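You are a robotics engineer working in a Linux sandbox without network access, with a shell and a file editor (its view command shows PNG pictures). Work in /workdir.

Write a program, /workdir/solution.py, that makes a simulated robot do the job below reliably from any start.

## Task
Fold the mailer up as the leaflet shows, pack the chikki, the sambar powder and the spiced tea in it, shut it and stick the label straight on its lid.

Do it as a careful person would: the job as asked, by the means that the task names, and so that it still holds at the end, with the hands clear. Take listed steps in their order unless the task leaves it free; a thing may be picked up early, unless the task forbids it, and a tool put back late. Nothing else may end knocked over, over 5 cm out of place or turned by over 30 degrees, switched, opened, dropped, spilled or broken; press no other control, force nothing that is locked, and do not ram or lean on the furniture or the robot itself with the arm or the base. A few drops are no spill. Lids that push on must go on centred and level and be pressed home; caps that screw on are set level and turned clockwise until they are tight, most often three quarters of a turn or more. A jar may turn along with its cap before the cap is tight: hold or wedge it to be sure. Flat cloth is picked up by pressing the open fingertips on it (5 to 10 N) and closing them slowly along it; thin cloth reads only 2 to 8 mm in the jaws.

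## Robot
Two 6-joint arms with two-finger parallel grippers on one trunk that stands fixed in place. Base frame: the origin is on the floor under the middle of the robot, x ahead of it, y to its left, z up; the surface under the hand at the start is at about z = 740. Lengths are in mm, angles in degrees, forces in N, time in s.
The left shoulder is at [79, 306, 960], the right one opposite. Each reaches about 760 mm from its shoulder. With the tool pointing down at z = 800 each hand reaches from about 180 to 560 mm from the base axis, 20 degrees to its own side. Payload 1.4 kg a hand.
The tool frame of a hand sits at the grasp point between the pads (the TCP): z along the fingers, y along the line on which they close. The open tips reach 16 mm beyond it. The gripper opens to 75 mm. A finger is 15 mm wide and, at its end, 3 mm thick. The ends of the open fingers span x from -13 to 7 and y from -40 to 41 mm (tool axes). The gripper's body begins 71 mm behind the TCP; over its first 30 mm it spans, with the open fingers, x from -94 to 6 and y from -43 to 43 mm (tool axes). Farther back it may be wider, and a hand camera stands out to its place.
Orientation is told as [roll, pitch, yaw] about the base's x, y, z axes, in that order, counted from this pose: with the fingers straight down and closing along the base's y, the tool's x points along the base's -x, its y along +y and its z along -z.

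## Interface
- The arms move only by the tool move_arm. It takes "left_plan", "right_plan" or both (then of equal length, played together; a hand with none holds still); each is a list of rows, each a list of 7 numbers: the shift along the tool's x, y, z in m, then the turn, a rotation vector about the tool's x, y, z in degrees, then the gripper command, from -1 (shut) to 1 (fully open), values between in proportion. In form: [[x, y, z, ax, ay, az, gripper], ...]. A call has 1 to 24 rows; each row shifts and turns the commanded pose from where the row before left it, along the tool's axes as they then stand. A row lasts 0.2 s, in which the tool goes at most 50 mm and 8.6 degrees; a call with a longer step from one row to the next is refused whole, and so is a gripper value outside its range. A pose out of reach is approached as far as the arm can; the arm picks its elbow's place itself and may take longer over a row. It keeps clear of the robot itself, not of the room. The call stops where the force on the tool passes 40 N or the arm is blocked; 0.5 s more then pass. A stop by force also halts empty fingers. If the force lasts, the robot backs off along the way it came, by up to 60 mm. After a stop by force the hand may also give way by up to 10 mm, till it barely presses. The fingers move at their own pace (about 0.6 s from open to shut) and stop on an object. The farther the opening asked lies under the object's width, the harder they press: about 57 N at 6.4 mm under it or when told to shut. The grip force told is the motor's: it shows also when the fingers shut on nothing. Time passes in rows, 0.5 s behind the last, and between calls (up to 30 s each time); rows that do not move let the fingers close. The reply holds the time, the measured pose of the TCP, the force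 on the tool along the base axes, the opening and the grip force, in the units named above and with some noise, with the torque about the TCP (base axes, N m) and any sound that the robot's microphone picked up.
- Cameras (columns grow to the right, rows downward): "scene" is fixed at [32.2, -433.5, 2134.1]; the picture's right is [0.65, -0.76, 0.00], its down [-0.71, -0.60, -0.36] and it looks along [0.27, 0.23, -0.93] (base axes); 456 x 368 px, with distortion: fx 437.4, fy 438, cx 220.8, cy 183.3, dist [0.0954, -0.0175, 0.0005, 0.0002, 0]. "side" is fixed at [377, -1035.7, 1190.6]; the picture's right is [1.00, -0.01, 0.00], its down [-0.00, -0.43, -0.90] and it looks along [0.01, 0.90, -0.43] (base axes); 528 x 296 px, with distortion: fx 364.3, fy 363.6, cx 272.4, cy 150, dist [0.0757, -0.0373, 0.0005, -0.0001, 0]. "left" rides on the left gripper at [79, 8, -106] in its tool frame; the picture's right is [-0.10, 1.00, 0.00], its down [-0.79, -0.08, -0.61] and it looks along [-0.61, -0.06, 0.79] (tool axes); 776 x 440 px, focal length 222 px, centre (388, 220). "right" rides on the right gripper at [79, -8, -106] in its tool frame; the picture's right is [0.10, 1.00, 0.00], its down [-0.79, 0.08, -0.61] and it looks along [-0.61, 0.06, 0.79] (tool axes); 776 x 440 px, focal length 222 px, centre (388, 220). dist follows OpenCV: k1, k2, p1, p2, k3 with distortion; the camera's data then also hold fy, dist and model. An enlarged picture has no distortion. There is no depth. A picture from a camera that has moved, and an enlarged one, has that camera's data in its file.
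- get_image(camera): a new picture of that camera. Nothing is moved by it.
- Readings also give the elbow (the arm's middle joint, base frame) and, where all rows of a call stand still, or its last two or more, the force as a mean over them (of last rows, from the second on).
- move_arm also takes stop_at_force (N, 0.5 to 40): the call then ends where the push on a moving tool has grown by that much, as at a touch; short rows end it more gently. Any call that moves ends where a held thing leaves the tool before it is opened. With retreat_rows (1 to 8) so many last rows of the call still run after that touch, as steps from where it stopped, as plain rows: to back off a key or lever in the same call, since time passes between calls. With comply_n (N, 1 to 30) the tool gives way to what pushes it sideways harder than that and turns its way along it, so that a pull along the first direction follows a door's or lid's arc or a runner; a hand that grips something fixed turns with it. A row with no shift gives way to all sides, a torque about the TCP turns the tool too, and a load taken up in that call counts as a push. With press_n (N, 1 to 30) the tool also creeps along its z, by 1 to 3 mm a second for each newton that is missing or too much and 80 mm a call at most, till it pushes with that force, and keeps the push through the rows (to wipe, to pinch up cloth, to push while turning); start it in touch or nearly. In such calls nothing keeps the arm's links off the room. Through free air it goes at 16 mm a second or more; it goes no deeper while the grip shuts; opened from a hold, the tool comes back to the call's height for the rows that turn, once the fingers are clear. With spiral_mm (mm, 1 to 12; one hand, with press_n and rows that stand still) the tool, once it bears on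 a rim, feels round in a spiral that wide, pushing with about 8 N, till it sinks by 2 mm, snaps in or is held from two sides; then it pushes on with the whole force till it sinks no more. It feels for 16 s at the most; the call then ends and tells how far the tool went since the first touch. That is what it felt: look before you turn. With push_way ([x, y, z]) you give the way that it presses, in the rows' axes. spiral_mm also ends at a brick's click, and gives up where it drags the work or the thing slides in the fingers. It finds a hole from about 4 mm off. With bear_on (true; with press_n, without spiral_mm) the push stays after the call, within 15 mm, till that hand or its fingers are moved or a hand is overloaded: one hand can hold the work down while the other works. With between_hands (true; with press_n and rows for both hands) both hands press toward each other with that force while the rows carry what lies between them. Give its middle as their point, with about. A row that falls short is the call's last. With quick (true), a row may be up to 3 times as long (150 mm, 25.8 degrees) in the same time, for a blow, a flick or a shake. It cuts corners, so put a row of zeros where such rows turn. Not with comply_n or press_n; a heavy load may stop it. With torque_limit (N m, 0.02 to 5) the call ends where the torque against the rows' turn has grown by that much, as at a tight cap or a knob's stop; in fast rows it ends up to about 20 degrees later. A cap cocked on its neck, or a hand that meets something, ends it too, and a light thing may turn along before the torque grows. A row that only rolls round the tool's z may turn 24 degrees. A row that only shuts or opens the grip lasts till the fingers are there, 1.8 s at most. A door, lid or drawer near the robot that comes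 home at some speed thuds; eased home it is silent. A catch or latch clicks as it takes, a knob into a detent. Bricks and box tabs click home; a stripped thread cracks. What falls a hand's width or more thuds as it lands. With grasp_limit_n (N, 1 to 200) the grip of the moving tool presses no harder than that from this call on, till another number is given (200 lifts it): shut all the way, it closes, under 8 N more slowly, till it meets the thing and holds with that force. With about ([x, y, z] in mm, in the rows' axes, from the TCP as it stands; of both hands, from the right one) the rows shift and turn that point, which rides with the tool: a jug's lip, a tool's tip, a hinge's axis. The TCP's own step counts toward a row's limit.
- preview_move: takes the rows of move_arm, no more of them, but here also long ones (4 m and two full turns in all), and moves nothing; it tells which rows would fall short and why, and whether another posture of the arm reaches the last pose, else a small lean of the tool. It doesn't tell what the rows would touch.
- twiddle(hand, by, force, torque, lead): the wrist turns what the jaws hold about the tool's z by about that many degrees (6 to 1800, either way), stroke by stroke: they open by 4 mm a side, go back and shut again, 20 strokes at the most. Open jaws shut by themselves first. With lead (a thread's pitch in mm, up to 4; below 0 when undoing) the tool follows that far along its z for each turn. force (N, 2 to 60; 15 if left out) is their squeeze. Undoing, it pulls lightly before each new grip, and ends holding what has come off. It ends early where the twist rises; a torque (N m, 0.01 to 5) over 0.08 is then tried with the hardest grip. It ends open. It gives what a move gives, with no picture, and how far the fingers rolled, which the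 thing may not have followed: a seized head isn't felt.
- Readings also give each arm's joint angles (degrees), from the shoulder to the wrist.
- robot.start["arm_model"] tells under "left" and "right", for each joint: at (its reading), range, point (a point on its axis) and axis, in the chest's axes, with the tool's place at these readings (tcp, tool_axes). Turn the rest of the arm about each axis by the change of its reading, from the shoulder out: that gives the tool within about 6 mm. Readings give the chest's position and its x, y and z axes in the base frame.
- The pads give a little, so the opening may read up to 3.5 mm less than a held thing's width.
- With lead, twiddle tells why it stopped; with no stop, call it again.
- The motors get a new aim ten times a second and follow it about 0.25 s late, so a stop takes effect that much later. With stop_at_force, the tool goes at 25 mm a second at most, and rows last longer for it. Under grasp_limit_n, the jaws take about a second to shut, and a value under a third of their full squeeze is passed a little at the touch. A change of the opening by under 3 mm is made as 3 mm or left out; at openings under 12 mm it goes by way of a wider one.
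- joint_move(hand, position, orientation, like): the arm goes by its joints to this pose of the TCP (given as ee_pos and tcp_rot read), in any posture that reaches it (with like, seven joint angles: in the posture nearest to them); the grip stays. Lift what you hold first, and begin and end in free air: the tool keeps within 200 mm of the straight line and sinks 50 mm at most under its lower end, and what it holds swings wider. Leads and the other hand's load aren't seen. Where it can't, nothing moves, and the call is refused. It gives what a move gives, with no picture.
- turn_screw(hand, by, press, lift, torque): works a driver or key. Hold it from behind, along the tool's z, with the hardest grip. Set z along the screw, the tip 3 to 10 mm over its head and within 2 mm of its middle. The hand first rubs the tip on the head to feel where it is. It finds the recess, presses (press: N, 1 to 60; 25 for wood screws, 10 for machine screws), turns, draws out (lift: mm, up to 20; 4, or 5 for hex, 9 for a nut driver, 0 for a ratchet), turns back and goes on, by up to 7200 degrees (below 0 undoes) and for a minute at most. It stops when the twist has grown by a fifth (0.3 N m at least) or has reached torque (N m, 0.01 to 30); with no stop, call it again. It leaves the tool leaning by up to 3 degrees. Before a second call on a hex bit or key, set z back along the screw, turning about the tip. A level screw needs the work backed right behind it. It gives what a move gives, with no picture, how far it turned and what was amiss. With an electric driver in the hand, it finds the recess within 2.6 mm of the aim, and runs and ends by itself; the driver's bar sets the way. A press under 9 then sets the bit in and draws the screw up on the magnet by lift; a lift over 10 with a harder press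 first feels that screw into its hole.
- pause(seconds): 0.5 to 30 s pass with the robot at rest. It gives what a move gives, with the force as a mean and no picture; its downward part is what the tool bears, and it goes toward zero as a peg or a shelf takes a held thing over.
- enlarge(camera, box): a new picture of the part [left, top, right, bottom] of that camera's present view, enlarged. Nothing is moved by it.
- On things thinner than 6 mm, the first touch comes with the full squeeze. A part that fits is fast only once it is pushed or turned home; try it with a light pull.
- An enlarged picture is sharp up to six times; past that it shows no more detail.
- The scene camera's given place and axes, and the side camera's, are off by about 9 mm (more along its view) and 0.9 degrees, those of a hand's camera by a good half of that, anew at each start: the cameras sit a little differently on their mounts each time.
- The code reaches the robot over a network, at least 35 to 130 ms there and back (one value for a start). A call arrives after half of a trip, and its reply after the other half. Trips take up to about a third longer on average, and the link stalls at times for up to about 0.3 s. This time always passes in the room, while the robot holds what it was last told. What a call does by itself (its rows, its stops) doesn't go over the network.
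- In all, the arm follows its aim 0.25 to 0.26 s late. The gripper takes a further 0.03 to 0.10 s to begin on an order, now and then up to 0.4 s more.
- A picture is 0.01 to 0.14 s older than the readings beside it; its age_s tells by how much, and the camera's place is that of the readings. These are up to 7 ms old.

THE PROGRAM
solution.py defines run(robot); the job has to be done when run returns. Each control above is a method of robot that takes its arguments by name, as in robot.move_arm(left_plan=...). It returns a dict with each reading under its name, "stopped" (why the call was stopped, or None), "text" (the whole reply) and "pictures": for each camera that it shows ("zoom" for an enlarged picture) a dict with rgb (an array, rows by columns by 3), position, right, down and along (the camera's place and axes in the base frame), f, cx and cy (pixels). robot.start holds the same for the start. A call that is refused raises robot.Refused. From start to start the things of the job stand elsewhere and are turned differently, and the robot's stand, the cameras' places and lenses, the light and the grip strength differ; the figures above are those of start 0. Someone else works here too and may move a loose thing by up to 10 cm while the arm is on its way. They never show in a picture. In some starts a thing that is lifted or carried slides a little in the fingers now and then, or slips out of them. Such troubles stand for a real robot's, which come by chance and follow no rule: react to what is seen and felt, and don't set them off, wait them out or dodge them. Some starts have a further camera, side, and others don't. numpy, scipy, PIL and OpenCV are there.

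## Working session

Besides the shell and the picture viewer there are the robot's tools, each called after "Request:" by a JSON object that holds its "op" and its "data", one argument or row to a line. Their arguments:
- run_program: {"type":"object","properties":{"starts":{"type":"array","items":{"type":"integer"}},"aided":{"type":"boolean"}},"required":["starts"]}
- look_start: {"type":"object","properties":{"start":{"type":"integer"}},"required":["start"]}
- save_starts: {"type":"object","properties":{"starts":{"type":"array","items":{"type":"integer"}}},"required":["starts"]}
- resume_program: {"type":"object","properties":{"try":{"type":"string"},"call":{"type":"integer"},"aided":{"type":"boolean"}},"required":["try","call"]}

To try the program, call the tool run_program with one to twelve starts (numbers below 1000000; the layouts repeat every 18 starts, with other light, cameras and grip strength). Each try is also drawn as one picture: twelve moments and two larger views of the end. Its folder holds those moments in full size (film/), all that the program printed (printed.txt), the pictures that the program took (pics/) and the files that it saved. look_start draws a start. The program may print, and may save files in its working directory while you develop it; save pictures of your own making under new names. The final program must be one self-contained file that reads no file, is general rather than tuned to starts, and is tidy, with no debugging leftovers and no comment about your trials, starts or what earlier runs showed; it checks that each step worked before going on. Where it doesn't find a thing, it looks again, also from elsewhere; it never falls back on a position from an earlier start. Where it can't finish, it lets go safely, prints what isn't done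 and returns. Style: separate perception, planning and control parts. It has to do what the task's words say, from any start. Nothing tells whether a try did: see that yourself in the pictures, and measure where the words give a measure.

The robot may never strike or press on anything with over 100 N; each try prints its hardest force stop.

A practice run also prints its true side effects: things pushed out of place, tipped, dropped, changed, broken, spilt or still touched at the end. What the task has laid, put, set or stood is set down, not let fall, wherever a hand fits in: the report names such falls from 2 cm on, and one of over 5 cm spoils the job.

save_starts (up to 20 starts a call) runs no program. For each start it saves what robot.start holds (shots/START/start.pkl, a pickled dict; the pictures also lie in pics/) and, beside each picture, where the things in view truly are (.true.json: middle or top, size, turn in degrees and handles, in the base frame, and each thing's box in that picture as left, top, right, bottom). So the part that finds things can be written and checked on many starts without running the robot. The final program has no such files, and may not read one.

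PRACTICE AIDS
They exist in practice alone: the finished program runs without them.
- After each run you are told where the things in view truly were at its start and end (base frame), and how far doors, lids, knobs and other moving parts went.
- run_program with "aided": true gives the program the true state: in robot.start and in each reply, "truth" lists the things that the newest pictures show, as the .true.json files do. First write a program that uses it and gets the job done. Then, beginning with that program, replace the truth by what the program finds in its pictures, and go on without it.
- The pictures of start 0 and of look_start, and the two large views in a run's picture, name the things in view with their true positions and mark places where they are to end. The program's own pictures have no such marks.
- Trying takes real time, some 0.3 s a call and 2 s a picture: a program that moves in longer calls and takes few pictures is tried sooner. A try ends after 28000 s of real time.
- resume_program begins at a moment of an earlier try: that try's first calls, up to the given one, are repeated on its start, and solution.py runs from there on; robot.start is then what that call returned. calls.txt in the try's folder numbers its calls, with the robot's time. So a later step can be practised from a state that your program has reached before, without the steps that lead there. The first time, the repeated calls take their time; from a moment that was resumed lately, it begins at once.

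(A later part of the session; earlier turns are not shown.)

Request:
{"op": "run_program", "data": {
  "starts": [124,125,126,127,128,129,130,131,132,133,134,135]
}}

```text
start 124: the program ran to its end; ended at 1203 s after 601 calls; force stops 0; side effects: none; picture: runs/101_start124/film.png
truly, at the start (base frame, mm): mailer middle [331.0, 86.0, 741.0], turned -53.0 degrees; chikki middle [584.0, -456.0, 749.0], turned 71.0 degrees; mailer inside top [335.0, 88.0, 743.0], turned -53.0 degrees; sambar powder middle [335.0, 400.0, 751.0], turned 62.0 degrees; spiced tea middle [352.0, -316.0, 751.0], turned -145.0 degrees; label middle [495.0, -246.0, 815.0], turned -94.0 degrees; mailer front wall middle [260.0, 32.0, 741.0], turned to 0.0 degrees (shut 90.0, open 0.0); mailer left front ear middle [187.0, 129.0, 741.0], turned to -0.0 degrees (shut 90.0, open 0.0); mailer right front ear middle [333.0, -64.0, 741.0], turned to -0.0 degrees (shut 90.0, open 0.0); mailer left outer wall middle [253.0, 190.0, 741.0], turned to -0.0 degrees (shut 90.0, open 0.0); mailer right inner wall middle [452.0, -73.0, 741.0], turned to 0.0 degrees (shut 90.0, open 0.0); mailer back wall middle [404.0, 141.0, 741.0], turned to -0.0 degrees (shut 90.0, open 0.0); mailer right wall top middle [431.0, -46.0, 741.0], turned to 0.0 degrees (shut 90.0, open 0.0); label feeder middle [533.0, -248.0, 777.0], turned -94.0 degrees; mailer right outer wall middle [410.0, -18.0, 741.0], turned to -0.0 degrees (shut 90.0, open 0.0); mailer left wall top middle [232.0, 217.0, 741.0], turned to 0.0 degrees (shut 90.0, open 0.0)
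truly, at the end (base frame, mm): mailer middle [364.0, -10.0, 741.0], turned -91.0 degrees; chikki middle [367.0, -49.0, 752.0], turned -2.0 degrees; mailer inside top [368.0, -10.0, 743.0], turned -91.0 degrees; sambar powder middle [369.0, 11.0, 754.0], turned -2.0 degrees; spiced tea middle [372.0, 8.0, 776.0], turned -180.0 degrees; label middle [361.0, -33.0, 804.0], turned -92.0 degrees; mailer right wall top middle [361.0, -105.0, 805.0], turned to 88.2 degrees (shut 90.0, open 0.0); mailer left wall top middle [366.0, 85.0, 805.0], turned to 86.4 degrees (shut 90.0, open 0.0); mailer right outer wall middle [361.0, -108.0, 773.0], turned to 89.6 degrees (shut 90.0, open 0.0); mailer left outer wall middle [366.0, 89.0, 773.0], turned to 89.6 degrees (shut 90.0, open 0.0); mailer left front ear middle [333.0, 86.0, 772.0], turned to 89.5 degrees (shut 90.0, open 0.0); mailer right inner wall middle [361.0, -101.0, 774.0], turned to 91.1 degrees (shut 90.0, open 0.0); mailer right front ear middle [328.0, -104.0, 772.0], turned to 89.5 degrees (shut 90.0, open 0.0); mailer left inner wall middle [366.0, 82.0, 774.0], turned to 92.9 degrees (shut 90.0, open 0.0); mailer right lid wing middle [362.0, -96.0, 779.0], turned to 93.1 degrees (shut 90.0, open 0.0); mailer left lid wing middle [366.0, 76.0, 779.0], turned to 93.0 degrees (shut 90.0, open 0.0)
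truly, parts that move: mailer front wall turns from 90 (shut) to 0 (open) degrees: 0 at the start, 0 to 149.6 on the way, 89.2 at the end; mailer left front ear turns from 90 (shut) to 0 (open) degrees: -0 at the start, -38.9 to 145 on the way, 89.5 at the end; mailer right front ear turns from 90 (shut) to 0 (open) degrees: -0 at the start, -38.9 to 145.7 on the way, 89.5 at the end; mailer left outer wall turns from 90 (shut) to 0 (open) degrees: -0 at the start, -0.2 to 90.4 on the way, 89.6 at the end; mailer right inner wall turns from 90 (shut) to 0 (open) degrees: 0 at the start, 0 to 108.9 on the way, 91.1 at the end; mailer back wall turns from 90 (shut) to 0 (open) degrees: -0 at the start, -0.1 to 136.2 on the way, 91.2 at the end; mailer right wall top turns from 90 (shut) to 0 (open) degrees: 0 at the start, -2.1 to 98.4 on the way, 88.2 at the end; mailer right outer wall turns from 90 (shut) to 0 (open) degrees: -0 at the start, -0.2 to 90.4 on the way, 89.6 at the end

start 125: the program ran to its end; ended at 1358 s after 711 calls; force stops 0; side effects: none; picture: runs/101_start125/film.png
truly, at the start (base frame, mm): mailer middle [362.0, 86.0, 741.0], turned -88.0 degrees; chikki middle [309.0, -381.0, 749.0], turned -14.0 degrees; mailer inside top [366.0, 86.0, 743.0], turned -88.0 degrees; sambar powder middle [441.0, 472.0, 751.0], turned 53.0 degrees; spiced tea middle [512.0, -349.0, 751.0], turned -102.0 degrees; label middle [502.0, -132.0, 815.0], turned -121.0 degrees; mailer right inner wall middle [368.0, -113.0, 741.0], turned to 0.0 degrees (shut 90.0, open 0.0); mailer right wall top middle [367.0, -79.0, 741.0], turned to 0.0 degrees (shut 90.0, open 0.0); mailer right front ear middle [276.0, -38.0, 741.0],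 turned to -0.0 degrees (shut 90.0, open 0.0); mailer right outer wall middle [366.0, -44.0, 741.0], turned to -0.0 degrees (shut 90.0, open 0.0); mailer right back ear middle [455.0, -32.0, 741.0], turned to 0.0 degrees (shut 90.0, open 0.0); label feeder middle [535.0, -151.0, 777.0], turned -121.0 degrees; mailer front wall middle [272.0, 84.0, 741.0], turned to 0.0 degrees (shut 90.0, open 0.0); mailer left inner wall middle [356.0, 285.0, 741.0], turned to 0.0 degrees (shut 90.0, open 0.0); mailer back wall middle [453.0, 89.0, 741.0], turned to -0.0 degrees (shut 90.0, open 0.0); mailer right lid wing middle [545.0, -19.0, 741.0], turned to 0.0 degrees (shut 90.0, open 0.0)
truly, at the end (base frame, mm): mailer middle [365.0, 19.0, 741.0], turned -92.0 degrees; chikki middle [368.0, -19.0, 752.0], turned -2.0 degrees; mailer inside top [369.0, 19.0, 743.0], turned -92.0 degrees; sambar powder middle [370.0, 38.0, 754.0], turned -3.0 degrees; spiced tea middle [371.0, 38.0, 776.0], turned 178.0 degrees; label middle [363.0, -3.0, 804.0], turned -93.0 degrees; mailer right wall top middle [361.0, -76.0, 804.0], turned to 91.4 degrees (shut 90.0, open 0.0); mailer left wall top middle [368.0, 114.0, 805.0], turned to 85.0 degrees (shut 90.0, open 0.0); mailer right outer wall middle [361.0, -80.0, 773.0], turned to 89.6 degrees (shut 90.0, open 0.0); mailer left outer wall middle [369.0, 117.0, 773.0], turned to 89.6 degrees (shut 90.0, open 0.0); mailer left front ear middle [335.0, 115.0, 772.0], turned to 89.5 degrees (shut 90.0, open 0.0); mailer right lid wing middle [362.0, -68.0, 779.0], turned to 89.2 degrees (shut 90.0, open 0.0); mailer right inner wall middle [362.0, -73.0, 773.0], turned to 87.9 degrees (shut 90.0, open 0.0); mailer right front ear middle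 [328.0, -75.0, 772.0], turned to 89.5 degrees (shut 90.0, open 0.0); mailer left inner wall middle [368.0, 110.0, 774.0], turned to 94.3 degrees (shut 90.0, open 0.0); mailer left lid wing middle [369.0, 105.0, 779.0], turned to 90.9 degrees (shut 90.0, open 0.0)
truly, parts that move: mailer right inner wall turns from 90 (shut) to 0 (open) degrees: 0 at the start, 0 to 110 on the way, 87.9 at the end; mailer right wall top turns from 90 (shut) to 0 (open) degrees: 0 at the start, -0.5 to 98.8 on the way, 91.4 at the end; mailer right front ear turns from 90 (shut) to 0 (open) degrees: -0 at the start, -27.9 to 145 on the way, 89.5 at the end; mailer right outer wall turns from 90 (shut) to 0 (open) degrees: -0 at the start, -0.1 to 90.4 on the way, 89.6 at the end; mailer right back ear turns from 90 (shut) to 0 (open) degrees: 0 at the start, -0.7 to 121.2 on the way, 89.5 at the end; mailer front wall turns from 90 (shut) to 0 (open) degrees: 0 at the start, 0 to 146.9 on the way, 89.3 at the end; mailer left inner wall turns from 90 (shut) to 0 (open) degrees: 0 at the start, 0 to 108 on the way, 94.3 at the end; mailer back wall turns from 90 (shut) to 0 (open) degrees: -0 at the start, -0.1 to 125.5 on the way, 91.1 at the end
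raising a side wall: the arms would meet
packing the chikki: the fingers shut on nothing

start 126: the program ran to its end; ended at 1057 s after 536 calls; force stops 0; side effects: none; picture: runs/101_start126/film.png
truly, at the start (base frame, mm): mailer middle [430.0, -55.0, 741.0], turned -78.0 degrees; chikki middle [466.0, -539.0, 749.0], turned -163.0 degrees; mailer inside top [434.0, -55.0, 743.0], turned -78.0 degrees; sambar powder middle [387.0, 283.0, 751.0], turned -107.0 degrees; spiced tea middle [400.0, -350.0, 751.0], turned -130.0 degrees; label middle [577.0, -318.0, 815.0], turned -78.0 degrees; mailer left inner wall middle [387.0, 139.0, 741.0], turned to 0.0 degrees (shut 90.0, open 0.0); mailer left wall top middle [395.0, 106.0, 741.0], turned to 0.0 degrees (shut 90.0, open 0.0); mailer left outer wall middle [402.0, 72.0, 741.0], turned to -0.0 degrees (shut 90.0, open 0.0); mailer left front ear middle [317.0, 44.0, 741.0], turned to -0.0 degrees (shut 90.0, open 0.0); mailer left back ear middle [491.0, 82.0, 741.0], turned to 0.0 degrees (shut 90.0, open 0.0); mailer right front ear middle [368.0, -193.0, 741.0], turned to -0.0 degrees (shut 90.0, open 0.0)
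truly, at the end (base frame, mm): mailer middle [385.0, -27.0, 741.0], turned -90.0 degrees; chikki middle [391.0, -65.0, 752.0], turned -179.0 degrees; mailer inside top [389.0, -27.0, 743.0], turned -90.0 degrees; sambar powder middle [393.0, -8.0, 754.0], turned -1.0 degrees; spiced tea middle [392.0, -8.0, 776.0], turned 179.0 degrees; label middle [391.0, -42.0, 804.0], turned -90.0 degrees; mailer left wall top middle [386.0, 69.0, 805.0], turned to 83.5 degrees (shut 90.0, open 0.0); mailer right wall top middle [385.0, -122.0, 805.0], turned to 87.3 degrees (shut 90.0, open 0.0); mailer left outer wall middle [386.0, 72.0, 773.0], turned to 89.6 degrees (shut 90.0, open 0.0); mailer right outer wall middle [385.0, -125.0, 773.0], turned to 89.6 degrees (shut 90.0, open 0.0); mailer left front ear middle [353.0, 69.0, 772.0], turned to 89.5 degrees (shut 90.0, open 0.0); mailer left inner wall middle [386.0, 65.0, 774.0], turned to 95.8 degrees (shut 90.0, open 0.0); mailer right front ear middle [352.0, -122.0, 772.0], turned to 89.5 degrees (shut 90.0, open 0.0); mailer right inner wall middle [385.0, -118.0, 774.0], turned to 92.0 degrees (shut 90.0, open 0.0); mailer left lid wing middle [387.0, 60.0, 779.0], turned to 90.8 degrees (shut 90.0, open 0.0); mailer right lid wing middle [386.0, -112.0, 779.0], turned to 93.7 degrees (shut 90.0, open 0.0)
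truly, parts that move: mailer left inner wall turns from 90 (shut) to 0 (open) degrees: 0 at the start, 0 to 110.5 on the way, 95.8 at the end; mailer left wall top turns from 90 (shut) to 0 (open) degrees: 0 at the start, -2.5 to 98.7 on the way, 83.5 at the end; mailer left outer wall turns from 90 (shut) to 0 (open) degrees: -0 at the start, -0.1 to 90.4 on the way, 89.6 at the end; mailer left front ear turns from 90 (shut) to 0 (open) degrees: -0 at the start, -31.1 to 145.5 on the way, 89.5 at the end; mailer left back ear turns from 90 (shut) to 0 (open) degrees: 0 at the start, -1.1 to 122.1 on the way, 89.5 at the end; mailer right front ear turns from 90 (shut) to 0 (open) degrees: -0 at the start, -31.1 to 145.9 on the way, 89.5 at the end; mailer front wall turns from 90 (shut) to 0 (open) degrees: 0 at the start, 0 to 147.7 on the way, 89.3 at the end; mailer left lid wing turns from 90 (shut) to 0 (open) degrees: 0 at the start, 0 to 157.4 on the way, 90.8 at the end

start 127: the program ran to its end; ended at 1111 s after 566 calls; force stops 0; side effects: none; picture: runs/101_start127/film.png
truly, at the start (base frame, mm): mailer middle [424.0, -67.0, 741.0], turned -70.0 degrees; chikki middle [374.0, -493.0, 749.0], turned -108.0 degrees; mailer inside top [428.0, -66.0, 743.0], turned -70.0 degrees; sambar powder middle [593.0, 218.0, 751.0], turned 149.0 degrees; spiced tea middle [491.0, -373.0, 751.0], turned -46.0 degrees; label middle [601.0, -313.0, 815.0], turned -73.0 degrees; mailer right front ear middle [382.0, -212.0, 741.0], turned to -0.0 degrees (shut 90.0, open 0.0); mailer right inner wall middle [492.0, -255.0, 741.0], turned to 0.0 degrees (shut 90.0, open 0.0); mailer right wall top middle [480.0, -222.0, 741.0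], turned to 0.0 degrees (shut 90.0, open 0.0); mailer right outer wall middle [468.0, -190.0, 741.0], turned to -0.0 degrees (shut 90.0, open 0.0); mailer front wall middle [339.0, -98.0, 741.0], turned to 0.0 degrees (shut 90.0, open 0.0); mailer right back ear middle [549.0, -151.0, 741.0], turned to 0.0 degrees (shut 90.0, open 0.0); mailer left inner wall middle [356.0, 120.0, 741.0], turned to 0.0 degrees (shut 90.0, open 0.0); label feeder middle [637.0, -302.0, 777.0], turned -73.0 degrees; mailer left wall top middle [368.0, 88.0, 741.0], turned to 0.0 degrees (shut 90.0, open 0.0); mailer back wall middle [509.0, -36.0, 741.0], turned to -0.0 degrees (shut 90.0, open 0.0)
truly, at the end (base frame, mm): mailer middle [379.0, 0.0, 741.0], turned -91.0 degrees; chikki middle [380.0, -39.0, 752.0], turned -1.0 degrees; mailer inside top [383.0, 0.0, 743.0], turned -91.0 degrees; sambar powder middle [389.0, 19.0, 754.0], turned 177.0 degrees; spiced tea middle [382.0, 21.0, 776.0], turned -3.0 degrees; label middle [381.0, -16.0, 804.0], turned -90.0 degrees; mailer right wall top middle [377.0, -95.0, 805.0], turned to 87.1 degrees (shut 90.0, open 0.0); mailer left wall top middle [380.0, 95.0, 805.0], turned to 89.5 degrees (shut 90.0, open 0.0); mailer right outer wall middle [377.0, -98.0, 773.0], turned to 89.6 degrees (shut 90.0, open 0.0); mailer left outer wall middle [380.0, 99.0, 773.0], turned to 89.6 degrees (shut 90.0, open 0.0); mailer right front ear middle [344.0, -94.0, 772.0], turned to 89.5 degrees (shut 90.0, open 0.0); mailer right inner wall middle [377.0, -91.0, 774.0], turned to 92.3 degrees (shut 90.0, open 0.0); mailer right lid wing middle [378.0, -86.0, 779.0], turned to 92.3 degrees (shut 90.0, open 0.0); mailer left front ear middle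 [347.0, 96.0, 772.0], turned to 89.5 degrees (shut 90.0, open 0.0); mailer left inner wall middle [380.0, 92.0, 774.0], turned to 89.9 degrees (shut 90.0, open 0.0); mailer right back ear middle [409.0, -96.0, 771.0], turned to 89.5 degrees (shut 90.0, open 0.0)
truly, parts that move: mailer right front ear turns from 90 (shut) to 0 (open) degrees: -0 at the start, -22.8 to 145.1 on the way, 89.5 at the end; mailer right inner wall turns from 90 (shut) to 0 (open) degrees: 0 at the start, 0 to 109.1 on the way, 92.3 at the end; mailer right wall top turns from 90 (shut) to 0 (open) degrees: 0 at the start, -1 to 91.1 on the way, 87.1 at the end; mailer right outer wall turns from 90 (shut) to 0 (open) degrees: -0 at the start, -0.1 to 90.4 on the way, 89.6 at the end; mailer front wall turns from 90 (shut) to 0 (open) degrees: 0 at the start, 0 to 144.6 on the way, 89.3 at the end; mailer right back ear turns from 90 (shut) to 0 (open) degrees: 0 at the start, -0.1 to 122.2 on the way, 89.5 at the end; mailer left inner wall turns from 90 (shut) to 0 (open) degrees: 0 at the start, 0 to 108 on the way, 89.9 at the end; mailer left wall top turns from 90 (shut) to 0 (open) degrees: 0 at the start, -2.9 to 98.3 on the way, 89.5 at the end

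start 128: the program ran to its end; ended at 516 s after 281 calls; force stops 0; side effects: none; picture: runs/101_start128/film.png
truly, at the start (base frame, mm): mailer middle [270.0, 41.0, 741.0], turned -51.0 degrees; chikki middle [422.0, -293.0, 749.0], turned -40.0 degrees; mailer inside top [273.0, 43.0, 743.0], turned -51.0 degrees; sambar powder middle [458.0, 418.0, 751.0], turned -103.0 degrees; spiced tea middle [253.0, -197.0, 751.0], turned -26.0 degrees; label middle [540.0, -245.0, 815.0], turned -72.0 degrees; mailer back wall middle [340.0, 98.0, 741.0], turned to -0.0 degrees (shut 90.0, open 0.0); mailer lid middle [409.0, 154.0, 741.0], turned to -0.0 degrees (shut 90.0, open 0.0); mailer left back ear middle [263.0, 191.0, 741.0], turned to 0.0 degrees (shut 90.0, open 0.0); mailer right inner wall middle [395.0, -114.0, 741.0], turned to 0.0 degrees (shut 90.0, open 0.0); mailer right front ear middle [277.0, -110.0, 741.0], turned to -0.0 degrees (shut 90.0, open 0.0); mailer right wall top middle [373.0, -87.0, 741.0], turned to 0.0 degrees (shut 90.0, open 0.0); mailer left lid wing middle [341.0, 240.0, 741.0], turned to 0.0 degrees (shut 90.0, open 0.0); mailer left outer wall middle [188.0, 142.0, 741.0], turned to -0.0 degrees (shut 90.0, open 0.0); mailer right outer wall middle [352.0, -60.0, 741.0], turned to -0.0 degrees (shut 90.0, open 0.0); mailer right back ear middle [415.0, 3.0, 741.0], turned to 0.0 degrees (shut 90.0, open 0.0)
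truly, at the end (base frame, mm): mailer middle [336.0, -58.0, 742.0], turned -72.0 degrees; chikki middle [389.0, -380.0, 749.0], turned -13.0 degrees; mailer inside top [340.0, -57.0, 743.0], turned -72.0 degrees; sambar powder middle [458.0, 418.0, 751.0], turned -103.0 degrees; spiced tea middle [355.0, -478.0, 751.0], turned -32.0 degrees; label middle [540.0, -245.0, 815.0], turned -72.0 degrees; mailer right inner wall middle [397.0, -247.0, 749.0], turned to 14.5 degrees (shut 90.0, open 0.0); mailer left inner wall middle [275.0, 130.0, 749.0], turned to 14.3 degrees (shut 90.0, open 0.0); mailer right front ear middle [289.0, -201.0, 748.0], turned to -0.6 degrees (shut 90.0, open 0.0); mailer right wall top middle [387.0, -215.0, 741.0], turned to -0.0 degrees (shut 90.0, open 0.0); mailer left wall top middle [285.0, 98.0, 742.0], turned to -0.1 degrees (shut 90.0, open 0.0); mailer left back ear middle [383.0, 84.0, 742.0], turned to 0.4 degrees (shut 90.0, open 0.0); mailer right outer wall middle [376.0, -182.0, 742.0], turned to -0.0 degrees (shut 90.0, open 0.0); mailer left outer wall middle [296.0, 65.0, 742.0], turned to 0.0 degrees (shut 90.0, open 0.0); mailer left lid wing middle [473.0, 102.0, 742.0], turned to 0.1 degrees (shut 90.0, open 0.0); mailer right back ear middle [458.0, -146.0, 742.0], turned to 0.1 degrees (shut 90.0, open 0.0)
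truly, parts that move: mailer back wall turns from 90 (shut) to 0 (open) degrees: -0 at the start, -0.3 to 1.4 on the way, -0 at the end; mailer lid turns from 90 (shut) to 0 (open) degrees: -0 at the start, -2.2 to 2.1 on the way, 0 at the end; mailer left back ear turns from 90 (shut) to 0 (open) degrees: 0 at the start, -0.5 to 3.9 on the way, 0.4 at the end; mailer right inner wall turns from 90 (shut) to 0 (open) degrees: 0 at the start, 0 to 39.5 on the way, 14.5 at the end; mailer right front ear turns from 90 (shut) to 0 (open) degrees: -0 at the start, -1 to 1.4 on the way, -0.6 at the end; mailer right wall top turns from 90 (shut) to 0 (open) degrees: 0 at the start, -2.5 to 0.8 on the way, -0 at the end; mailer left lid wing turns from 90 (shut) to 0 (open) degrees: 0 at the start, 0 to 0.1 on the way, 0.1 at the end; mailer left outer wall turns from 90 (shut) to 0 (open) degrees: -0 at the start, -0.1 to 0.2 on the way, 0 at the end
bringing the mailer within reach: the mailer isn't where it was
starting the front wall: the hand doesn't come down
starting the front wall: the hand doesn't come down
folding the front wall: the hand doesn't come down
folding the front wall: the hand doesn't come down
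folding the front wall: the hand doesn't come down
Failed: folding the front wall. Not done: fold the front and back walls; fold the ears; fold the side walls; pack the cartons; shut the lid; stick the label straight on the lid.

start 129: the program ran to its end; ended at 1048 s after 545 calls; force stops 1, the hardest at 40 N; side effects: none; picture: runs/101_start129/film.png
truly, at the start (base frame, mm): mailer middle [389.0, -1.0, 741.0], turned -39.0 degrees; chikki middle [419.0, -432.0, 749.0], turned -17.0 degrees; mailer inside top [391.0, 2.0, 743.0], turned -39.0 degrees; sambar powder middle [328.0, 332.0, 751.0], turned 81.0 degrees; spiced tea middle [372.0, -272.0, 751.0], turned -99.0 degrees; label middle [561.0, -347.0, 815.0], turned -82.0 degrees; mailer left lid wing middle [417.0, 208.0, 741.0], turned to 0.0 degrees (shut 90.0, open 0.0); mailer left back ear middle [352.0, 145.0, 741.0], turned to 0.0 degrees (shut 90.0, open 0.0); mailer left inner wall middle [235.0, 125.0, 741.0], turned to -0.0 degrees (shut 90.0, open 0.0); mailer left wall top middle [261.0, 103.0, 741.0], turned to -0.0 degrees (shut 90.0, open 0.0); mailer left outer wall middle [288.0, 81.0, 741.0], turned to -0.0 degrees (shut 90.0, open 0.0); mailer tuck flap middle [556.0, 204.0, 741.0], turned to -0.0 degrees (shut 90.0, open 0.0); mailer lid middle [502.0, 138.0, 741.0], turned to -0.0 degrees (shut 90.0, open 0.0); mailer back wall middle [446.0, 69.0, 741.0], turned to -0.0 degrees (shut 90.0, open 0.0)
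truly, at the end (base frame, mm): mailer middle [363.0, 7.0, 741.0], turned -86.0 degrees; chikki middle [370.0, -30.0, 752.0], turned 4.0 degrees; mailer inside top [367.0, 8.0, 743.0], turned -86.0 degrees; sambar powder middle [368.0, 30.0, 754.0], turned 3.0 degrees; spiced tea middle [369.0, 29.0, 776.0], turned 3.0 degrees; label middle [369.0, -7.0, 804.0], turned -86.0 degrees; mailer right wall top middle [369.0, -88.0, 805.0], turned to 86.4 degrees (shut 90.0, open 0.0); mailer left wall top middle [357.0, 102.0, 805.0], turned to 87.8 degrees (shut 90.0, open 0.0); mailer right outer wall middle [369.0, -91.0, 773.0], turned to 89.6 degrees (shut 90.0, open 0.0); mailer right front ear middle [336.0, -90.0, 772.0], turned to 89.5 degrees (shut 90.0, open 0.0); mailer left outer wall middle [357.0, 106.0, 773.0], turned to 89.6 degrees (shut 90.0, open 0.0); mailer right inner wall middle [369.0, -84.0, 774.0], turned to 92.9 degrees (shut 90.0, open 0.0); mailer right lid wing middle [369.0, -78.0, 779.0], turned to 92.7 degrees (shut 90.0, open 0.0); mailer left inner wall middle [357.0, 99.0, 774.0], turned to 91.6 degrees (shut 90.0, open 0.0); mailer left front ear middle [324.0, 100.0, 772.0], turned to 89.5 degrees (shut 90.0, open 0.0); mailer left lid wing middle [358.0, 94.0, 779.0], turned to 90.8 degrees (shut 90.0, open 0.0)
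truly, parts that move: mailer left lid wing turns from 90 (shut) to 0 (open) degrees: 0 at the start, -0.1 to 161.4 on the way, 90.8 at the end; mailer left back ear turns from 90 (shut) to 0 (open) degrees: 0 at the start, 0 to 122.5 on the way, 89.5 at the end; mailer left inner wall turns from 90 (shut) to 0 (open) degrees: -0 at the start, -0 to 110.2 on the way, 91.6 at the end; mailer left wall top turns from 90 (shut) to 0 (open) degrees: -0 at the start, -1.2 to 98.9 on the way, 87.8 at the end; mailer left outer wall turns from 90 (shut) to 0 (open) degrees: -0 at the start, -0.1 to 90.4 on the way, 89.6 at the end; mailer tuck flap turns from 90 (shut) to 0 (open) degrees: -0 at the start, -1.4 to 117.5 on the way, 88.3 at the end; mailer lid turns from 90 (shut) to 0 (open) degrees: -0 at the start, -35.5 to 91.3 on the way, 91.3 at the end; mailer back wall turns from 90 (shut) to 0 (open) degrees: -0 at the start, -0.2 to 125.5 on the way, 91 at the end

start 130: the program ran to its end; ended at 1159 s after 579 calls; force stops 0; side effects: none; picture: runs/101_start130/film.png
truly, at the start (base frame, mm): mailer middle [424.0, 96.0, 741.0], turned -89.0 degrees; chikki middle [410.0, -355.0, 749.0], turned -132.0 degrees; mailer inside top [428.0, 96.0, 743.0], turned -89.0 degrees; sambar powder middle [544.0, 401.0, 751.0], turned -81.0 degrees; spiced tea middle [351.0, -229.0, 751.0], turned -136.0 degrees; label middle [558.0, -235.0, 815.0], turned -80.0 degrees; mailer left inner wall middle [420.0, 295.0, 741.0], turned to 0.0 degrees (shut 90.0, open 0.0); mailer left wall top middle [421.0, 260.0, 741.0], turned to 0.0 degrees (shut 90.0, open 0.0); mailer left front ear middle [333.0, 215.0, 741.0], turned to -0.0 degrees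 (shut 90.0, open 0.0); mailer left outer wall middle [422.0, 226.0, 741.0], turned to -0.0 degrees (shut 90.0, open 0.0); mailer left back ear middle [511.0, 219.0, 741.0], turned to 0.0 degrees (shut 90.0, open 0.0); label feeder middle [595.0, -228.0, 777.0], turned -80.0 degrees
truly, at the end (base frame, mm): mailer middle [348.0, 57.0, 741.0], turned -90.0 degrees; chikki middle [355.0, 19.0, 752.0], turned -180.0 degrees; sambar powder middle [353.0, 77.0, 754.0], turned 0.0 degrees; spiced tea middle [354.0, 75.0, 776.0], turned -180.0 degrees; label middle [348.0, 39.0, 804.0], turned -91.0 degrees; mailer left wall top middle [349.0, 152.0, 805.0], turned to 89.2 degrees (shut 90.0, open 0.0); mailer left outer wall middle [349.0, 156.0, 773.0], turned to 89.6 degrees (shut 90.0, open 0.0); mailer right wall top middle [348.0, -38.0, 805.0], turned to 86.2 degrees (shut 90.0, open 0.0); mailer left front ear middle [316.0, 153.0, 772.0], turned to 89.5 degrees (shut 90.0, open 0.0); mailer left inner wall middle [349.0, 149.0, 774.0], turned to 90.1 degrees (shut 90.0, open 0.0); mailer left lid wing middle [349.0, 143.0, 779.0], turned to 92.4 degrees (shut 90.0, open 0.0); mailer left back ear middle [381.0, 152.0, 771.0], turned to 89.5 degrees (shut 90.0, open 0.0); mailer right outer wall middle [348.0, -41.0, 773.0], turned to 89.6 degrees (shut 90.0, open 0.0); mailer right inner wall middle [348.0, -34.0, 774.0], turned to 93.1 degrees (shut 90.0, open 0.0); mailer right lid wing middle [348.0, -29.0, 779.0], turned to 91.0 degrees (shut 90.0, open 0.0); mailer right back ear middle [380.0, -38.0, 771.0], turned to 89.5 degrees (shut 90.0, open 0.0)
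truly, parts that move: mailer left inner wall turns from 90 (shut) to 0 (open) degrees: 0 at the start, 0 to 108.5 on the way, 90.1 at the end; mailer left wall top turns from 90 (shut) to 0 (open) degrees: 0 at the start, -1 to 99.1 on the way, 89.2 at the end; mailer left front ear turns from 90 (shut) to 0 (open) degrees: -0 at the start, -27.5 to 144.8 on the way, 89.5 at the end; mailer left outer wall turns from 90 (shut) to 0 (open) degrees: -0 at the start, -0.1 to 90.4 on the way, 89.6 at the end; mailer left back ear turns from 90 (shut) to 0 (open) degrees: 0 at the start, 0 to 121.8 on the way, 89.5 at the end; mailer front wall turns from 90 (shut) to 0 (open) degrees: 0 at the start, 0 to 146.3 on the way, 89.3 at the end; mailer right front ear turns from 90 (shut) to 0 (open) degrees: -0 at the start, -27.5 to 146.7 on the way, 89.5 at the end; mailer back wall turns from 90 (shut) to 0 (open) degrees: -0 at the start, -0.2 to 121.9 on the way, 91 at the end
moving the spiced tea aside: the fingers shut on nothing

start 131: the program ran to its end; ended at 1171 s after 597 calls; force stops 0; side effects: none; picture: runs/101_start131/film.png
truly, at the start (base frame, mm): mailer middle [373.0, 136.0, 741.0], turned -107.0 degrees; chikki middle [305.0, -264.0, 749.0], turned 180.0 degrees; mailer inside top [377.0, 135.0, 743.0], turned -107.0 degrees; sambar powder middle [371.0, 499.0, 751.0], turned -101.0 degrees; spiced tea middle [342.0, -162.0, 751.0], turned 143.0 degrees; label middle [550.0, -161.0, 815.0], turned -65.0 degrees; mailer left front ear middle [324.0, 278.0, 741.0], turned to -0.0 degrees (shut 90.0, open 0.0); mailer front wall middle [287.0, 163.0, 741.0], turned to 0.0 degrees (shut 90.0, open 0.0); mailer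 left outer wall middle [412.0, 260.0, 741.0], turned to -0.0 degrees (shut 90.0, open 0.0); mailer left wall top middle [422.0, 293.0, 741.0], turned to 0.0 degrees (shut 90.0, open 0.0); mailer left inner wall middle [432.0, 326.0, 741.0], turned to 0.0 degrees (shut 90.0, open 0.0); mailer left back ear middle [494.0, 225.0, 741.0], turned to 0.0 degrees (shut 90.0, open 0.0); mailer back wall middle [459.0, 109.0, 741.0], turned to -0.0 degrees (shut 90.0, open 0.0); mailer right front ear middle [252.0, 47.0, 741.0], turned to -0.0 degrees (shut 90.0, open 0.0); mailer right outer wall middle [334.0, 12.0, 741.0], turned to -0.0 degrees (shut 90.0, open 0.0); mailer right wall top middle [324.0, -22.0, 741.0], turned to 0.0 degrees (shut 90.0, open 0.0)
truly, at the end (base frame, mm): mailer middle [339.0, -20.0, 741.0], turned -99.0 degrees; chikki middle [334.0, -61.0, 752.0], turned 172.0 degrees; mailer inside top [343.0, -21.0, 743.0], turned -99.0 degrees; sambar powder middle [345.0, 1.0, 754.0], turned 171.0 degrees; spiced tea middle [349.0, -2.0, 776.0], turned 173.0 degrees; label middle [339.0, -36.0, 804.0], turned -99.0 degrees; mailer left wall top middle [353.0, 74.0, 805.0], turned to 82.1 degrees (shut 90.0, open 0.0); mailer right wall top middle [324.0, -115.0, 805.0], turned to 87.5 degrees (shut 90.0, open 0.0); mailer left front ear middle [320.0, 79.0, 772.0], turned to 89.5 degrees (shut 90.0, open 0.0); mailer left outer wall middle [353.0, 77.0, 773.0], turned to 89.6 degrees (shut 90.0, open 0.0); mailer right outer wall middle [324.0, -118.0, 773.0], turned to 89.6 degrees (shut 90.0, open 0.0); mailer right back ear middle [356.0, -119.0, 771.0], turned to 89.5 degrees (shut 90.0, open 0.0); mailer left inner wall middle [352.0, 70.0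, 774.0], turned to 97.2 degrees (shut 90.0, open 0.0); mailer right inner wall middle [325.0, -111.0, 774.0], turned to 91.8 degrees (shut 90.0, open 0.0); mailer left lid wing middle [352.0, 64.0, 779.0], turned to 93.3 degrees (shut 90.0, open 0.0); mailer right lid wing middle [327.0, -105.0, 779.0], turned to 94.2 degrees (shut 90.0, open 0.0)
truly, parts that move: mailer left front ear turns from 90 (shut) to 0 (open) degrees: -0 at the start, -68.2 to 144.9 on the way, 89.5 at the end; mailer front wall turns from 90 (shut) to 0 (open) degrees: 0 at the start, 0 to 158 on the way, 89.3 at the end; mailer left outer wall turns from 90 (shut) to 0 (open) degrees: -0 at the start, -0.5 to 90.4 on the way, 89.6 at the end; mailer left wall top turns from 90 (shut) to 0 (open) degrees: 0 at the start, -2.9 to 98.9 on the way, 82.1 at the end; mailer left inner wall turns from 90 (shut) to 0 (open) degrees: 0 at the start, 0 to 110.8 on the way, 97.2 at the end; mailer left back ear turns from 90 (shut) to 0 (open) degrees: 0 at the start, -0.1 to 121.7 on the way, 89.5 at the end; mailer back wall turns from 90 (shut) to 0 (open) degrees: -0 at the start, -0.3 to 130.6 on the way, 91.1 at the end; mailer right front ear turns from 90 (shut) to 0 (open) degrees: -0 at the start, -68.2 to 144.8 on the way, 89.5 at the end

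start 132: the program ran to its end; ended at 1249 s after 621 calls; force stops 1, the hardest at 40 N; side effects: none; picture: runs/101_start132/film.png
truly, at the start (base frame, mm): mailer middle [399.0, 138.0, 741.0], turned -125.0 degrees; chikki middle [264.0, -294.0, 749.0], turned 94.0 degrees; mailer inside top [403.0, 136.0, 743.0], turned -125.0 degrees; sambar powder middle [282.0, 369.0, 751.0], turned -91.0 degrees; spiced tea middle [569.0, -153.0, 751.0], turned -112.0 degrees; label middle [417.0, -302.0, 815.0], turned -82.0 degrees; mailer front wall middle [325.0, 190.0, 741.0], turned to 0.0 degrees (shut 90.0, open 0.0); mailer right inner wall middle [285.0, -25.0, 741.0], turned to 0.0 degrees (shut 90.0, open 0.0); mailer right front ear middle [257.0, 90.0, 741.0], turned to -0.0 degrees (shut 90.0, open 0.0); mailer right wall top middle [304.0, 3.0, 741.0], turned to 0.0 degrees (shut 90.0, open 0.0); mailer right outer wall middle [324.0, 32.0, 741.0], turned to -0.0 degrees (shut 90.0, open 0.0); mailer right back ear middle [402.0, -12.0, 741.0], turned to 0.0 degrees (shut 90.0, open 0.0); mailer back wall middle [473.0, 86.0, 741.0], turned to -0.0 degrees (shut 90.0, open 0.0); mailer left front ear middle [396.0, 288.0, 741.0], turned to -0.0 degrees (shut 90.0, open 0.0); mailer left outer wall middle [474.0, 244.0, 741.0], turned to -0.0 degrees (shut 90.0, open 0.0); mailer right lid wing middle [483.0, -56.0, 741.0], turned to 0.0 degrees (shut 90.0, open 0.0)
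truly, at the end (base frame, mm): mailer middle [368.0, -1.0, 741.0], turned -94.0 degrees; chikki middle [368.0, -39.0, 752.0], turned 176.0 degrees; mailer inside top [372.0, -1.0, 743.0], turned -94.0 degrees; sambar powder middle [375.0, 19.0, 754.0], turned -4.0 degrees; spiced tea middle [374.0, 18.0, 776.0], turned 176.0 degrees; label middle [363.0, -22.0, 804.0], turned -95.0 degrees; label feeder middle [455.0, -297.0, 777.0], turned -82.0 degrees; mailer right wall top middle [361.0, -96.0, 804.0], turned to 90.7 degrees (shut 90.0, open 0.0); mailer left wall top middle [375.0, 94.0, 805.0], turned to 84.0 degrees (shut 90.0, open 0.0); mailer right outer wall middle [360.0, -99.0, 773.0], turned to 89.6 degrees (shut 90.0, open 0.0); mailer left outer wall middle [376.0, 97.0, 773.0], turned to 89.6 degrees (shut 90.0, open 0.0); mailer left front ear middle [342.0, 96.0, 772.0], turned to 89.5 degrees (shut 90.0, open 0.0); mailer right back ear middle [393.0, -98.0, 771.0], turned to 89.5 degrees (shut 90.0, open 0.0); mailer right inner wall middle [361.0, -92.0, 773.0], turned to 88.6 degrees (shut 90.0, open 0.0); mailer left inner wall middle [375.0, 90.0, 774.0], turned to 95.3 degrees (shut 90.0, open 0.0); mailer right lid wing middle [362.0, -87.0, 779.0], turned to 93.1 degrees (shut 90.0, open 0.0)
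truly, parts that move: mailer front wall turns from 90 (shut) to 0 (open) degrees: 0 at the start, 0 to 161 on the way, 89.3 at the end; mailer right inner wall turns from 90 (shut) to 0 (open) degrees: 0 at the start, 0 to 109.1 on the way, 88.6 at the end; mailer right front ear turns from 90 (shut) to 0 (open) degrees: -0 at the start, -77.7 to 145.7 on the way, 89.5 at the end; mailer right wall top turns from 90 (shut) to 0 (open) degrees: 0 at the start, -2.1 to 98.9 on the way, 90.7 at the end; mailer right outer wall turns from 90 (shut) to 0 (open) degrees: -0 at the start, -0.2 to 90.4 on the way, 89.6 at the end; mailer right back ear turns from 90 (shut) to 0 (open) degrees: 0 at the start, -1.3 to 122.2 on the way, 89.5 at the end; mailer back wall turns from 90 (shut) to 0 (open) degrees: -0 at the start, -0.1 to 136.1 on the way, 91.1 at the end; mailer left front ear turns from 90 (shut) to 0 (open) degrees: -0 at the start, -77.7 to 145.2 on the way, 89.5 at the end
folding the front wall: stopped in row 8 (right hand): the held thing left the tool; the commanded pose is now the measured one

start 133: the program ran to its end; ended at 1068 s after 551 calls; force stops 1, the hardest at 40 N; side effects: none; picture: runs/101_start133/film.png
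truly, at the start (base frame, mm): mailer middle [401.0, 96.0, 741.0], turned -104.0 degrees; chikki middle [601.0, -348.0, 749.0], turned -152.0 degrees; mailer inside top [405.0, 95.0, 743.0], turned -104.0 degrees; sambar powder middle [580.0, 301.0, 751.0], turned -51.0 degrees; spiced tea middle [480.0, -154.0, 751.0], turned -28.0 degrees; label middle [569.0, -173.0, 815.0], turned -84.0 degrees; mailer front wall middle [314.0, 118.0, 741.0], turned to 0.0 degrees (shut 90.0, open 0.0); mailer right front ear middle [285.0, 1.0, 741.0], turned to -0.0 degrees (shut 90.0, open 0.0); mailer left front ear middle [344.0, 236.0, 741.0], turned to -0.0 degrees (shut 90.0, open 0.0); mailer right outer wall middle [370.0, -30.0, 741.0], turned to -0.0 degrees (shut 90.0, open 0.0); mailer right wall top middle [361.0, -63.0, 741.0], turned to 0.0 degrees (shut 90.0, open 0.0); mailer left outer wall middle [433.0, 223.0, 741.0], turned to -0.0 degrees (shut 90.0, open 0.0); mailer back wall middle [489.0, 74.0, 741.0], turned to -0.0 degrees (shut 90.0, open 0.0); mailer right inner wall middle [353.0, -97.0, 741.0], turned to 0.0 degrees (shut 90.0, open 0.0); mailer left wall top middle [441.0, 256.0, 741.0], turned to 0.0 degrees (shut 90.0, open 0.0); mailer right back ear middle [458.0, -43.0, 741.0], turned to 0.0 degrees (shut 90.0, open 0.0)
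truly, at the end (base frame, mm): mailer middle [355.0, 31.0, 741.0], turned -85.0 degrees; chikki middle [359.0, -7.0, 752.0], turned -174.0 degrees; mailer inside top [358.0, 31.0, 743.0], turned -85.0 degrees; sambar powder middle [355.0, 50.0, 754.0], turned 5.0 degrees; spiced tea middle [358.0, 49.0, 776.0], turned 5.0 degrees; label middle [358.0, 7.0, 804.0], turned -84.0 degrees; mailer right wall top middle [363.0, -64.0, 805.0], turned to 88.3 degrees (shut 90.0, open 0.0); mailer left wall top middle [346.0, 126.0, 805.0], turned to 87.0 degrees (shut 90.0, open 0.0); mailer right outer wall middle [363.0, -67.0, 773.0], turned to 89.6 degrees (shut 90.0, open 0.0); mailer left outer wall middle [346.0, 129.0, 773.0], turned to 89.6 degrees (shut 90.0, open 0.0); mailer right front ear middle [330.0, -67.0, 772.0], turned to 89.5 degrees (shut 90.0, open 0.0); mailer right inner wall middle [363.0, -60.0, 774.0], turned to 91.0 degrees (shut 90.0, open 0.0); mailer right lid wing middle [363.0, -56.0, 779.0], turned to 89.3 degrees (shut 90.0, open 0.0); mailer left back ear middle [378.0, 128.0, 771.0], turned to 89.5 degrees (shut 90.0, open 0.0); mailer left inner wall middle [346.0, 122.0, 774.0], turned to 92.4 degrees (shut 90.0, open 0.0); mailer left lid wing middle [347.0, 116.0, 779.0], turned to 94.3 degrees (shut 90.0, open 0.0)
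truly, parts that move: mailer front wall turns from 90 (shut) to 0 (open) degrees: 0 at the start, 0 to 150.3 on the way, 89.3 at the end; mailer right front ear turns from 90 (shut) to 0 (open) degrees: -0 at the start, -41.4 to 146.3 on the way, 89.5 at the end; mailer left front ear turns from 90 (shut) to 0 (open) degrees: -0 at the start, -41.4 to 144.1 on the way, 89.5 at the end; mailer right outer wall turns from 90 (shut) to 0 (open) degrees: -0 at the start, -0.1 to 90.4 on the way, 89.6 at the end; mailer right wall top turns from 90 (shut) to 0 (open) degrees: 0 at the start, -0.9 to 95.7 on the way, 88.3 at the end; mailer left outer wall turns from 90 (shut) to 0 (open) degrees: -0 at the start, -0.1 to 90.4 on the way, 89.6 at the end; mailer back wall turns from 90 (shut) to 0 (open) degrees: -0 at the start, -0.1 to 135 on the way, 91.1 at the end; mailer right inner wall turns from 90 (shut) to 0 (open) degrees: 0 at the start, 0 to 108.5 on the way, 91 at the end

start 134: the program ran to its end; ended at 1122 s after 559 calls; force stops 0; side effects: none; picture: runs/101_start134/film.png
truly, at the start (base frame, mm): mailer middle [387.0, -25.0, 741.0], turned -71.0 degrees; chikki middle [401.0, -484.0, 749.0], turned 68.0 degrees; mailer inside top [391.0, -23.0, 743.0], turned -71.0 degrees; sambar powder middle [386.0, 279.0, 751.0], turned -55.0 degrees; spiced tea middle [585.0, -240.0, 751.0], turned -62.0 degrees; label middle [551.0, -395.0, 815.0], turned -90.0 degrees; mailer left front ear middle [264.0, 62.0, 741.0], turned to -0.0 degrees (shut 90.0, open 0.0); mailer left outer wall middle [345.0, 99.0, 741.0], turned to -0.0 degrees (shut 90.0, open 0.0); mailer front wall middle [301.0, -53.0, 741.0], turned to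 0.0 degrees (shut 90.0, open 0.0); mailer left wall top middle [334.0, 132.0, 741.0], turned to 0.0 degrees (shut 90.0, open 0.0); mailer left inner wall middle [323.0, 164.0, 741.0], turned to 0.0 degrees (shut 90.0, open 0.0); mailer right front ear middle [341.0, -168.0, 741.0], turned to -0.0 degrees (shut 90.0, open 0.0); mailer left back ear middle [433.0, 119.0, 741.0], turned to 0.0 degrees (shut 90.0, open 0.0); mailer right inner wall middle [450.0, -213.0, 741.0], turned to 0.0 degrees (shut 90.0, open 0.0); mailer right wall top middle [440.0, -181.0, 741.0], turned to 0.0 degrees (shut 90.0, open 0.0); mailer right outer wall middle [428.0, -148.0, 741.0], turned to -0.0 degrees (shut 90.0, open 0.0)
truly, at the end (base frame, mm): mailer middle [373.0, 33.0, 741.0], turned -93.0 degrees; chikki middle [375.0, -5.0, 752.0], turned 177.0 degrees; mailer inside top [377.0, 33.0, 743.0], turned -93.0 degrees; sambar powder middle [381.0, 53.0, 754.0], turned -3.0 degrees; spiced tea middle [379.0, 51.0, 776.0], turned -2.0 degrees; label middle [378.0, 17.0, 804.0], turned -93.0 degrees; mailer left wall top middle [378.0, 128.0, 805.0], turned to 90.4 degrees (shut 90.0, open 0.0); mailer right wall top middle [368.0, -62.0, 805.0], turned to 85.5 degrees (shut 90.0, open 0.0); mailer left outer wall middle [379.0, 132.0, 773.0], turned to 89.6 degrees (shut 90.0, open 0.0); mailer right outer wall middle [368.0, -65.0, 773.0], turned to 89.6 degrees (shut 90.0, open 0.0); mailer left front ear middle [345.0, 130.0, 772.0], turned to 89.5 degrees (shut 90.0, open 0.0); mailer left inner wall middle [378.0, 124.0, 773.0], turned to 89.0 degrees (shut 90.0, open 0.0); mailer left lid wing middle [379.0, 119.0, 779.0], turned to 92.5 degrees (shut 90.0, open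 0.0); mailer right inner wall middle [368.0, -58.0, 774.0], turned to 93.8 degrees (shut 90.0, open 0.0); mailer right back ear middle [400.0, -64.0, 771.0], turned to 89.5 degrees (shut 90.0, open 0.0); mailer right front ear middle [335.0, -60.0, 772.0], turned to 89.5 degrees (shut 90.0, open 0.0)
truly, parts that move: mailer left front ear turns from 90 (shut) to 0 (open) degrees: -0 at the start, -61.3 to 144.9 on the way, 89.5 at the end; mailer left outer wall turns from 90 (shut) to 0 (open) degrees: -0 at the start, -0.2 to 90.4 on the way, 89.6 at the end; mailer front wall turns from 90 (shut) to 0 (open) degrees: 0 at the start, 0 to 155.9 on the way, 89.3 at the end; mailer left wall top turns from 90 (shut) to 0 (open) degrees: 0 at the start, -2.8 to 99 on the way, 90.4 at the end; mailer left inner wall turns from 90 (shut) to 0 (open) degrees: 0 at the start, 0 to 109.5 on the way, 89 at the end; mailer right front ear turns from 90 (shut) to 0 (open) degrees: -0 at the start, -61.3 to 146.1 on the way, 89.5 at the end; mailer left back ear turns from 90 (shut) to 0 (open) degrees: 0 at the start, 0 to 121.9 on the way, 89.5 at the end; mailer right inner wall turns from 90 (shut) to 0 (open) degrees: 0 at the start, 0 to 111.1 on the way, 93.8 at the end

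start 135: the program ran to its end; ended at 1155 s after 569 calls; force stops 0; side effects: none; picture: runs/101_start135/film.png
truly, at the start (base frame, mm): mailer middle [360.0, 124.0, 741.0], turned -99.0 degrees; chikki middle [529.0, -251.0, 749.0], turned -88.0 degrees; mailer inside top [364.0, 123.0, 743.0], turned -99.0 degrees; sambar powder middle [586.0, 450.0, 751.0], turned 4.0 degrees; spiced tea middle [407.0, -237.0, 751.0], turned 9.0 degrees; label middle [595.0, -59.0, 815.0], turned -125.0 degrees; mailer right inner wall middle [327.0, -73.0, 742.0], turned to 0.0 degrees (shut 90.0, open 0.0); mailer left outer wall middle [381.0, 252.0, 741.0], turned to 0.0 degrees (shut 90.0, open 0.0); mailer left wall top middle [387.0, 286.0, 741.0], turned to -0.0 degrees (shut 90.0, open 0.0); mailer right wall top middle [332.0, -39.0, 742.0], turned to 0.0 degrees (shut 90.0, open 0.0); mailer left inner wall middle [392.0, 320.0, 741.0], turned to 0.0 degrees (shut 90.0, open 0.0); mailer left front ear middle [292.0, 258.0, 741.0], turned to 0.0 degrees (shut 90.0, open 0.0); mailer right outer wall middle [338.0, -5.0, 742.0], turned to 0.0 degrees (shut 90.0, open 0.0); mailer left back ear middle [468.0, 229.0, 741.0], turned to 0.0 degrees (shut 90.0, open 0.0); mailer right front ear middle [252.0, 19.0, 742.0], turned to -0.0 degrees (shut 90.0, open 0.0); mailer right back ear middle [428.0, -11.0, 741.0], turned to 0.0 degrees (shut 90.0, open 0.0)
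truly, at the end (base frame, mm): mailer middle [360.0, 2.0, 741.0], turned -103.0 degrees; chikki middle [355.0, -36.0, 752.0], turned 167.0 degrees; mailer inside top [364.0, 1.0, 743.0], turned -103.0 degrees; sambar powder middle [371.0, 21.0, 754.0], turned -13.0 degrees; spiced tea middle [370.0, 20.0, 776.0], turned -13.0 degrees; label middle [362.0, -19.0, 804.0], turned -105.0 degrees; mailer right wall top middle [339.0, -91.0, 805.0], turned to 88.1 degrees (shut 90.0, open 0.0); mailer left wall top middle [382.0, 95.0, 804.0], turned to 92.6 degrees (shut 90.0, open 0.0); mailer right back ear middle [370.0, -98.0, 771.0], turned to 89.5 degrees (shut 90.0, open 0.0); mailer right outer wall middle [338.0, -94.0, 773.0], turned to 89.6 degrees (shut 90.0, open 0.0); mailer left front ear middle [350.0, 102.0, 772.0], turned to 89.5 degrees (shut 90.0, open 0.0); mailer right inner wall middle [340.0, -87.0, 774.0], turned to 91.3 degrees (shut 90.0, open 0.0); mailer right lid wing middle [341.0, -82.0, 779.0], turned to 93.0 degrees (shut 90.0, open 0.0); mailer left outer wall middle [383.0, 98.0, 773.0], turned to 89.6 degrees (shut 90.0, open 0.0); mailer left inner wall middle [381.0, 91.0, 773.0], turned to 86.7 degrees (shut 90.0, open 0.0); mailer left lid wing middle [381.0, 85.0, 779.0], turned to 93.1 degrees (shut 90.0, open 0.0)
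truly, parts that move: mailer right inner wall turns from 90 (shut) to 0 (open) degrees: 0 at the start, 0 to 107.6 on the way, 91.3 at the end; mailer left outer wall turns from 90 (shut) to 0 (open) degrees: 0 at the start, -0.1 to 90.4 on the way, 89.6 at the end; mailer left wall top turns from 90 (shut) to 0 (open) degrees: -0 at the start, -0.9 to 99.2 on the way, 92.6 at the end; mailer right wall top turns from 90 (shut) to 0 (open) degrees: 0 at the start, -2.6 to 99 on the way, 88.1 at the end; mailer left inner wall turns from 90 (shut) to 0 (open) degrees: 0 at the start, 0 to 109 on the way, 86.7 at the end; mailer left front ear turns from 90 (shut) to 0 (open) degrees: 0 at the start, -48 to 144.9 on the way, 89.5 at the end; mailer right outer wall turns from 90 (shut) to 0 (open) degrees: 0 at the start, -0.2 to 90.4 on the way, 89.6 at the end; mailer left back ear turns from 90 (shut) to 0 (open) degrees: 0 at the start, 0 to 121.5 on the way, 89.5 at the end
sticking the label on: the label has stayed on the feeder
```

```bash
cd /workdir; cmp solution.py solution_v12.py && echo same; python3 -m py_compile solution.py && echo ok; ls runs | grep '^101_'
```

```text
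same
ok
101_start124
101_start125
101_start126
101_start127
101_start128
101_start129
101_start130
101_start131
101_start132
101_start133
101_start134
101_start135
```

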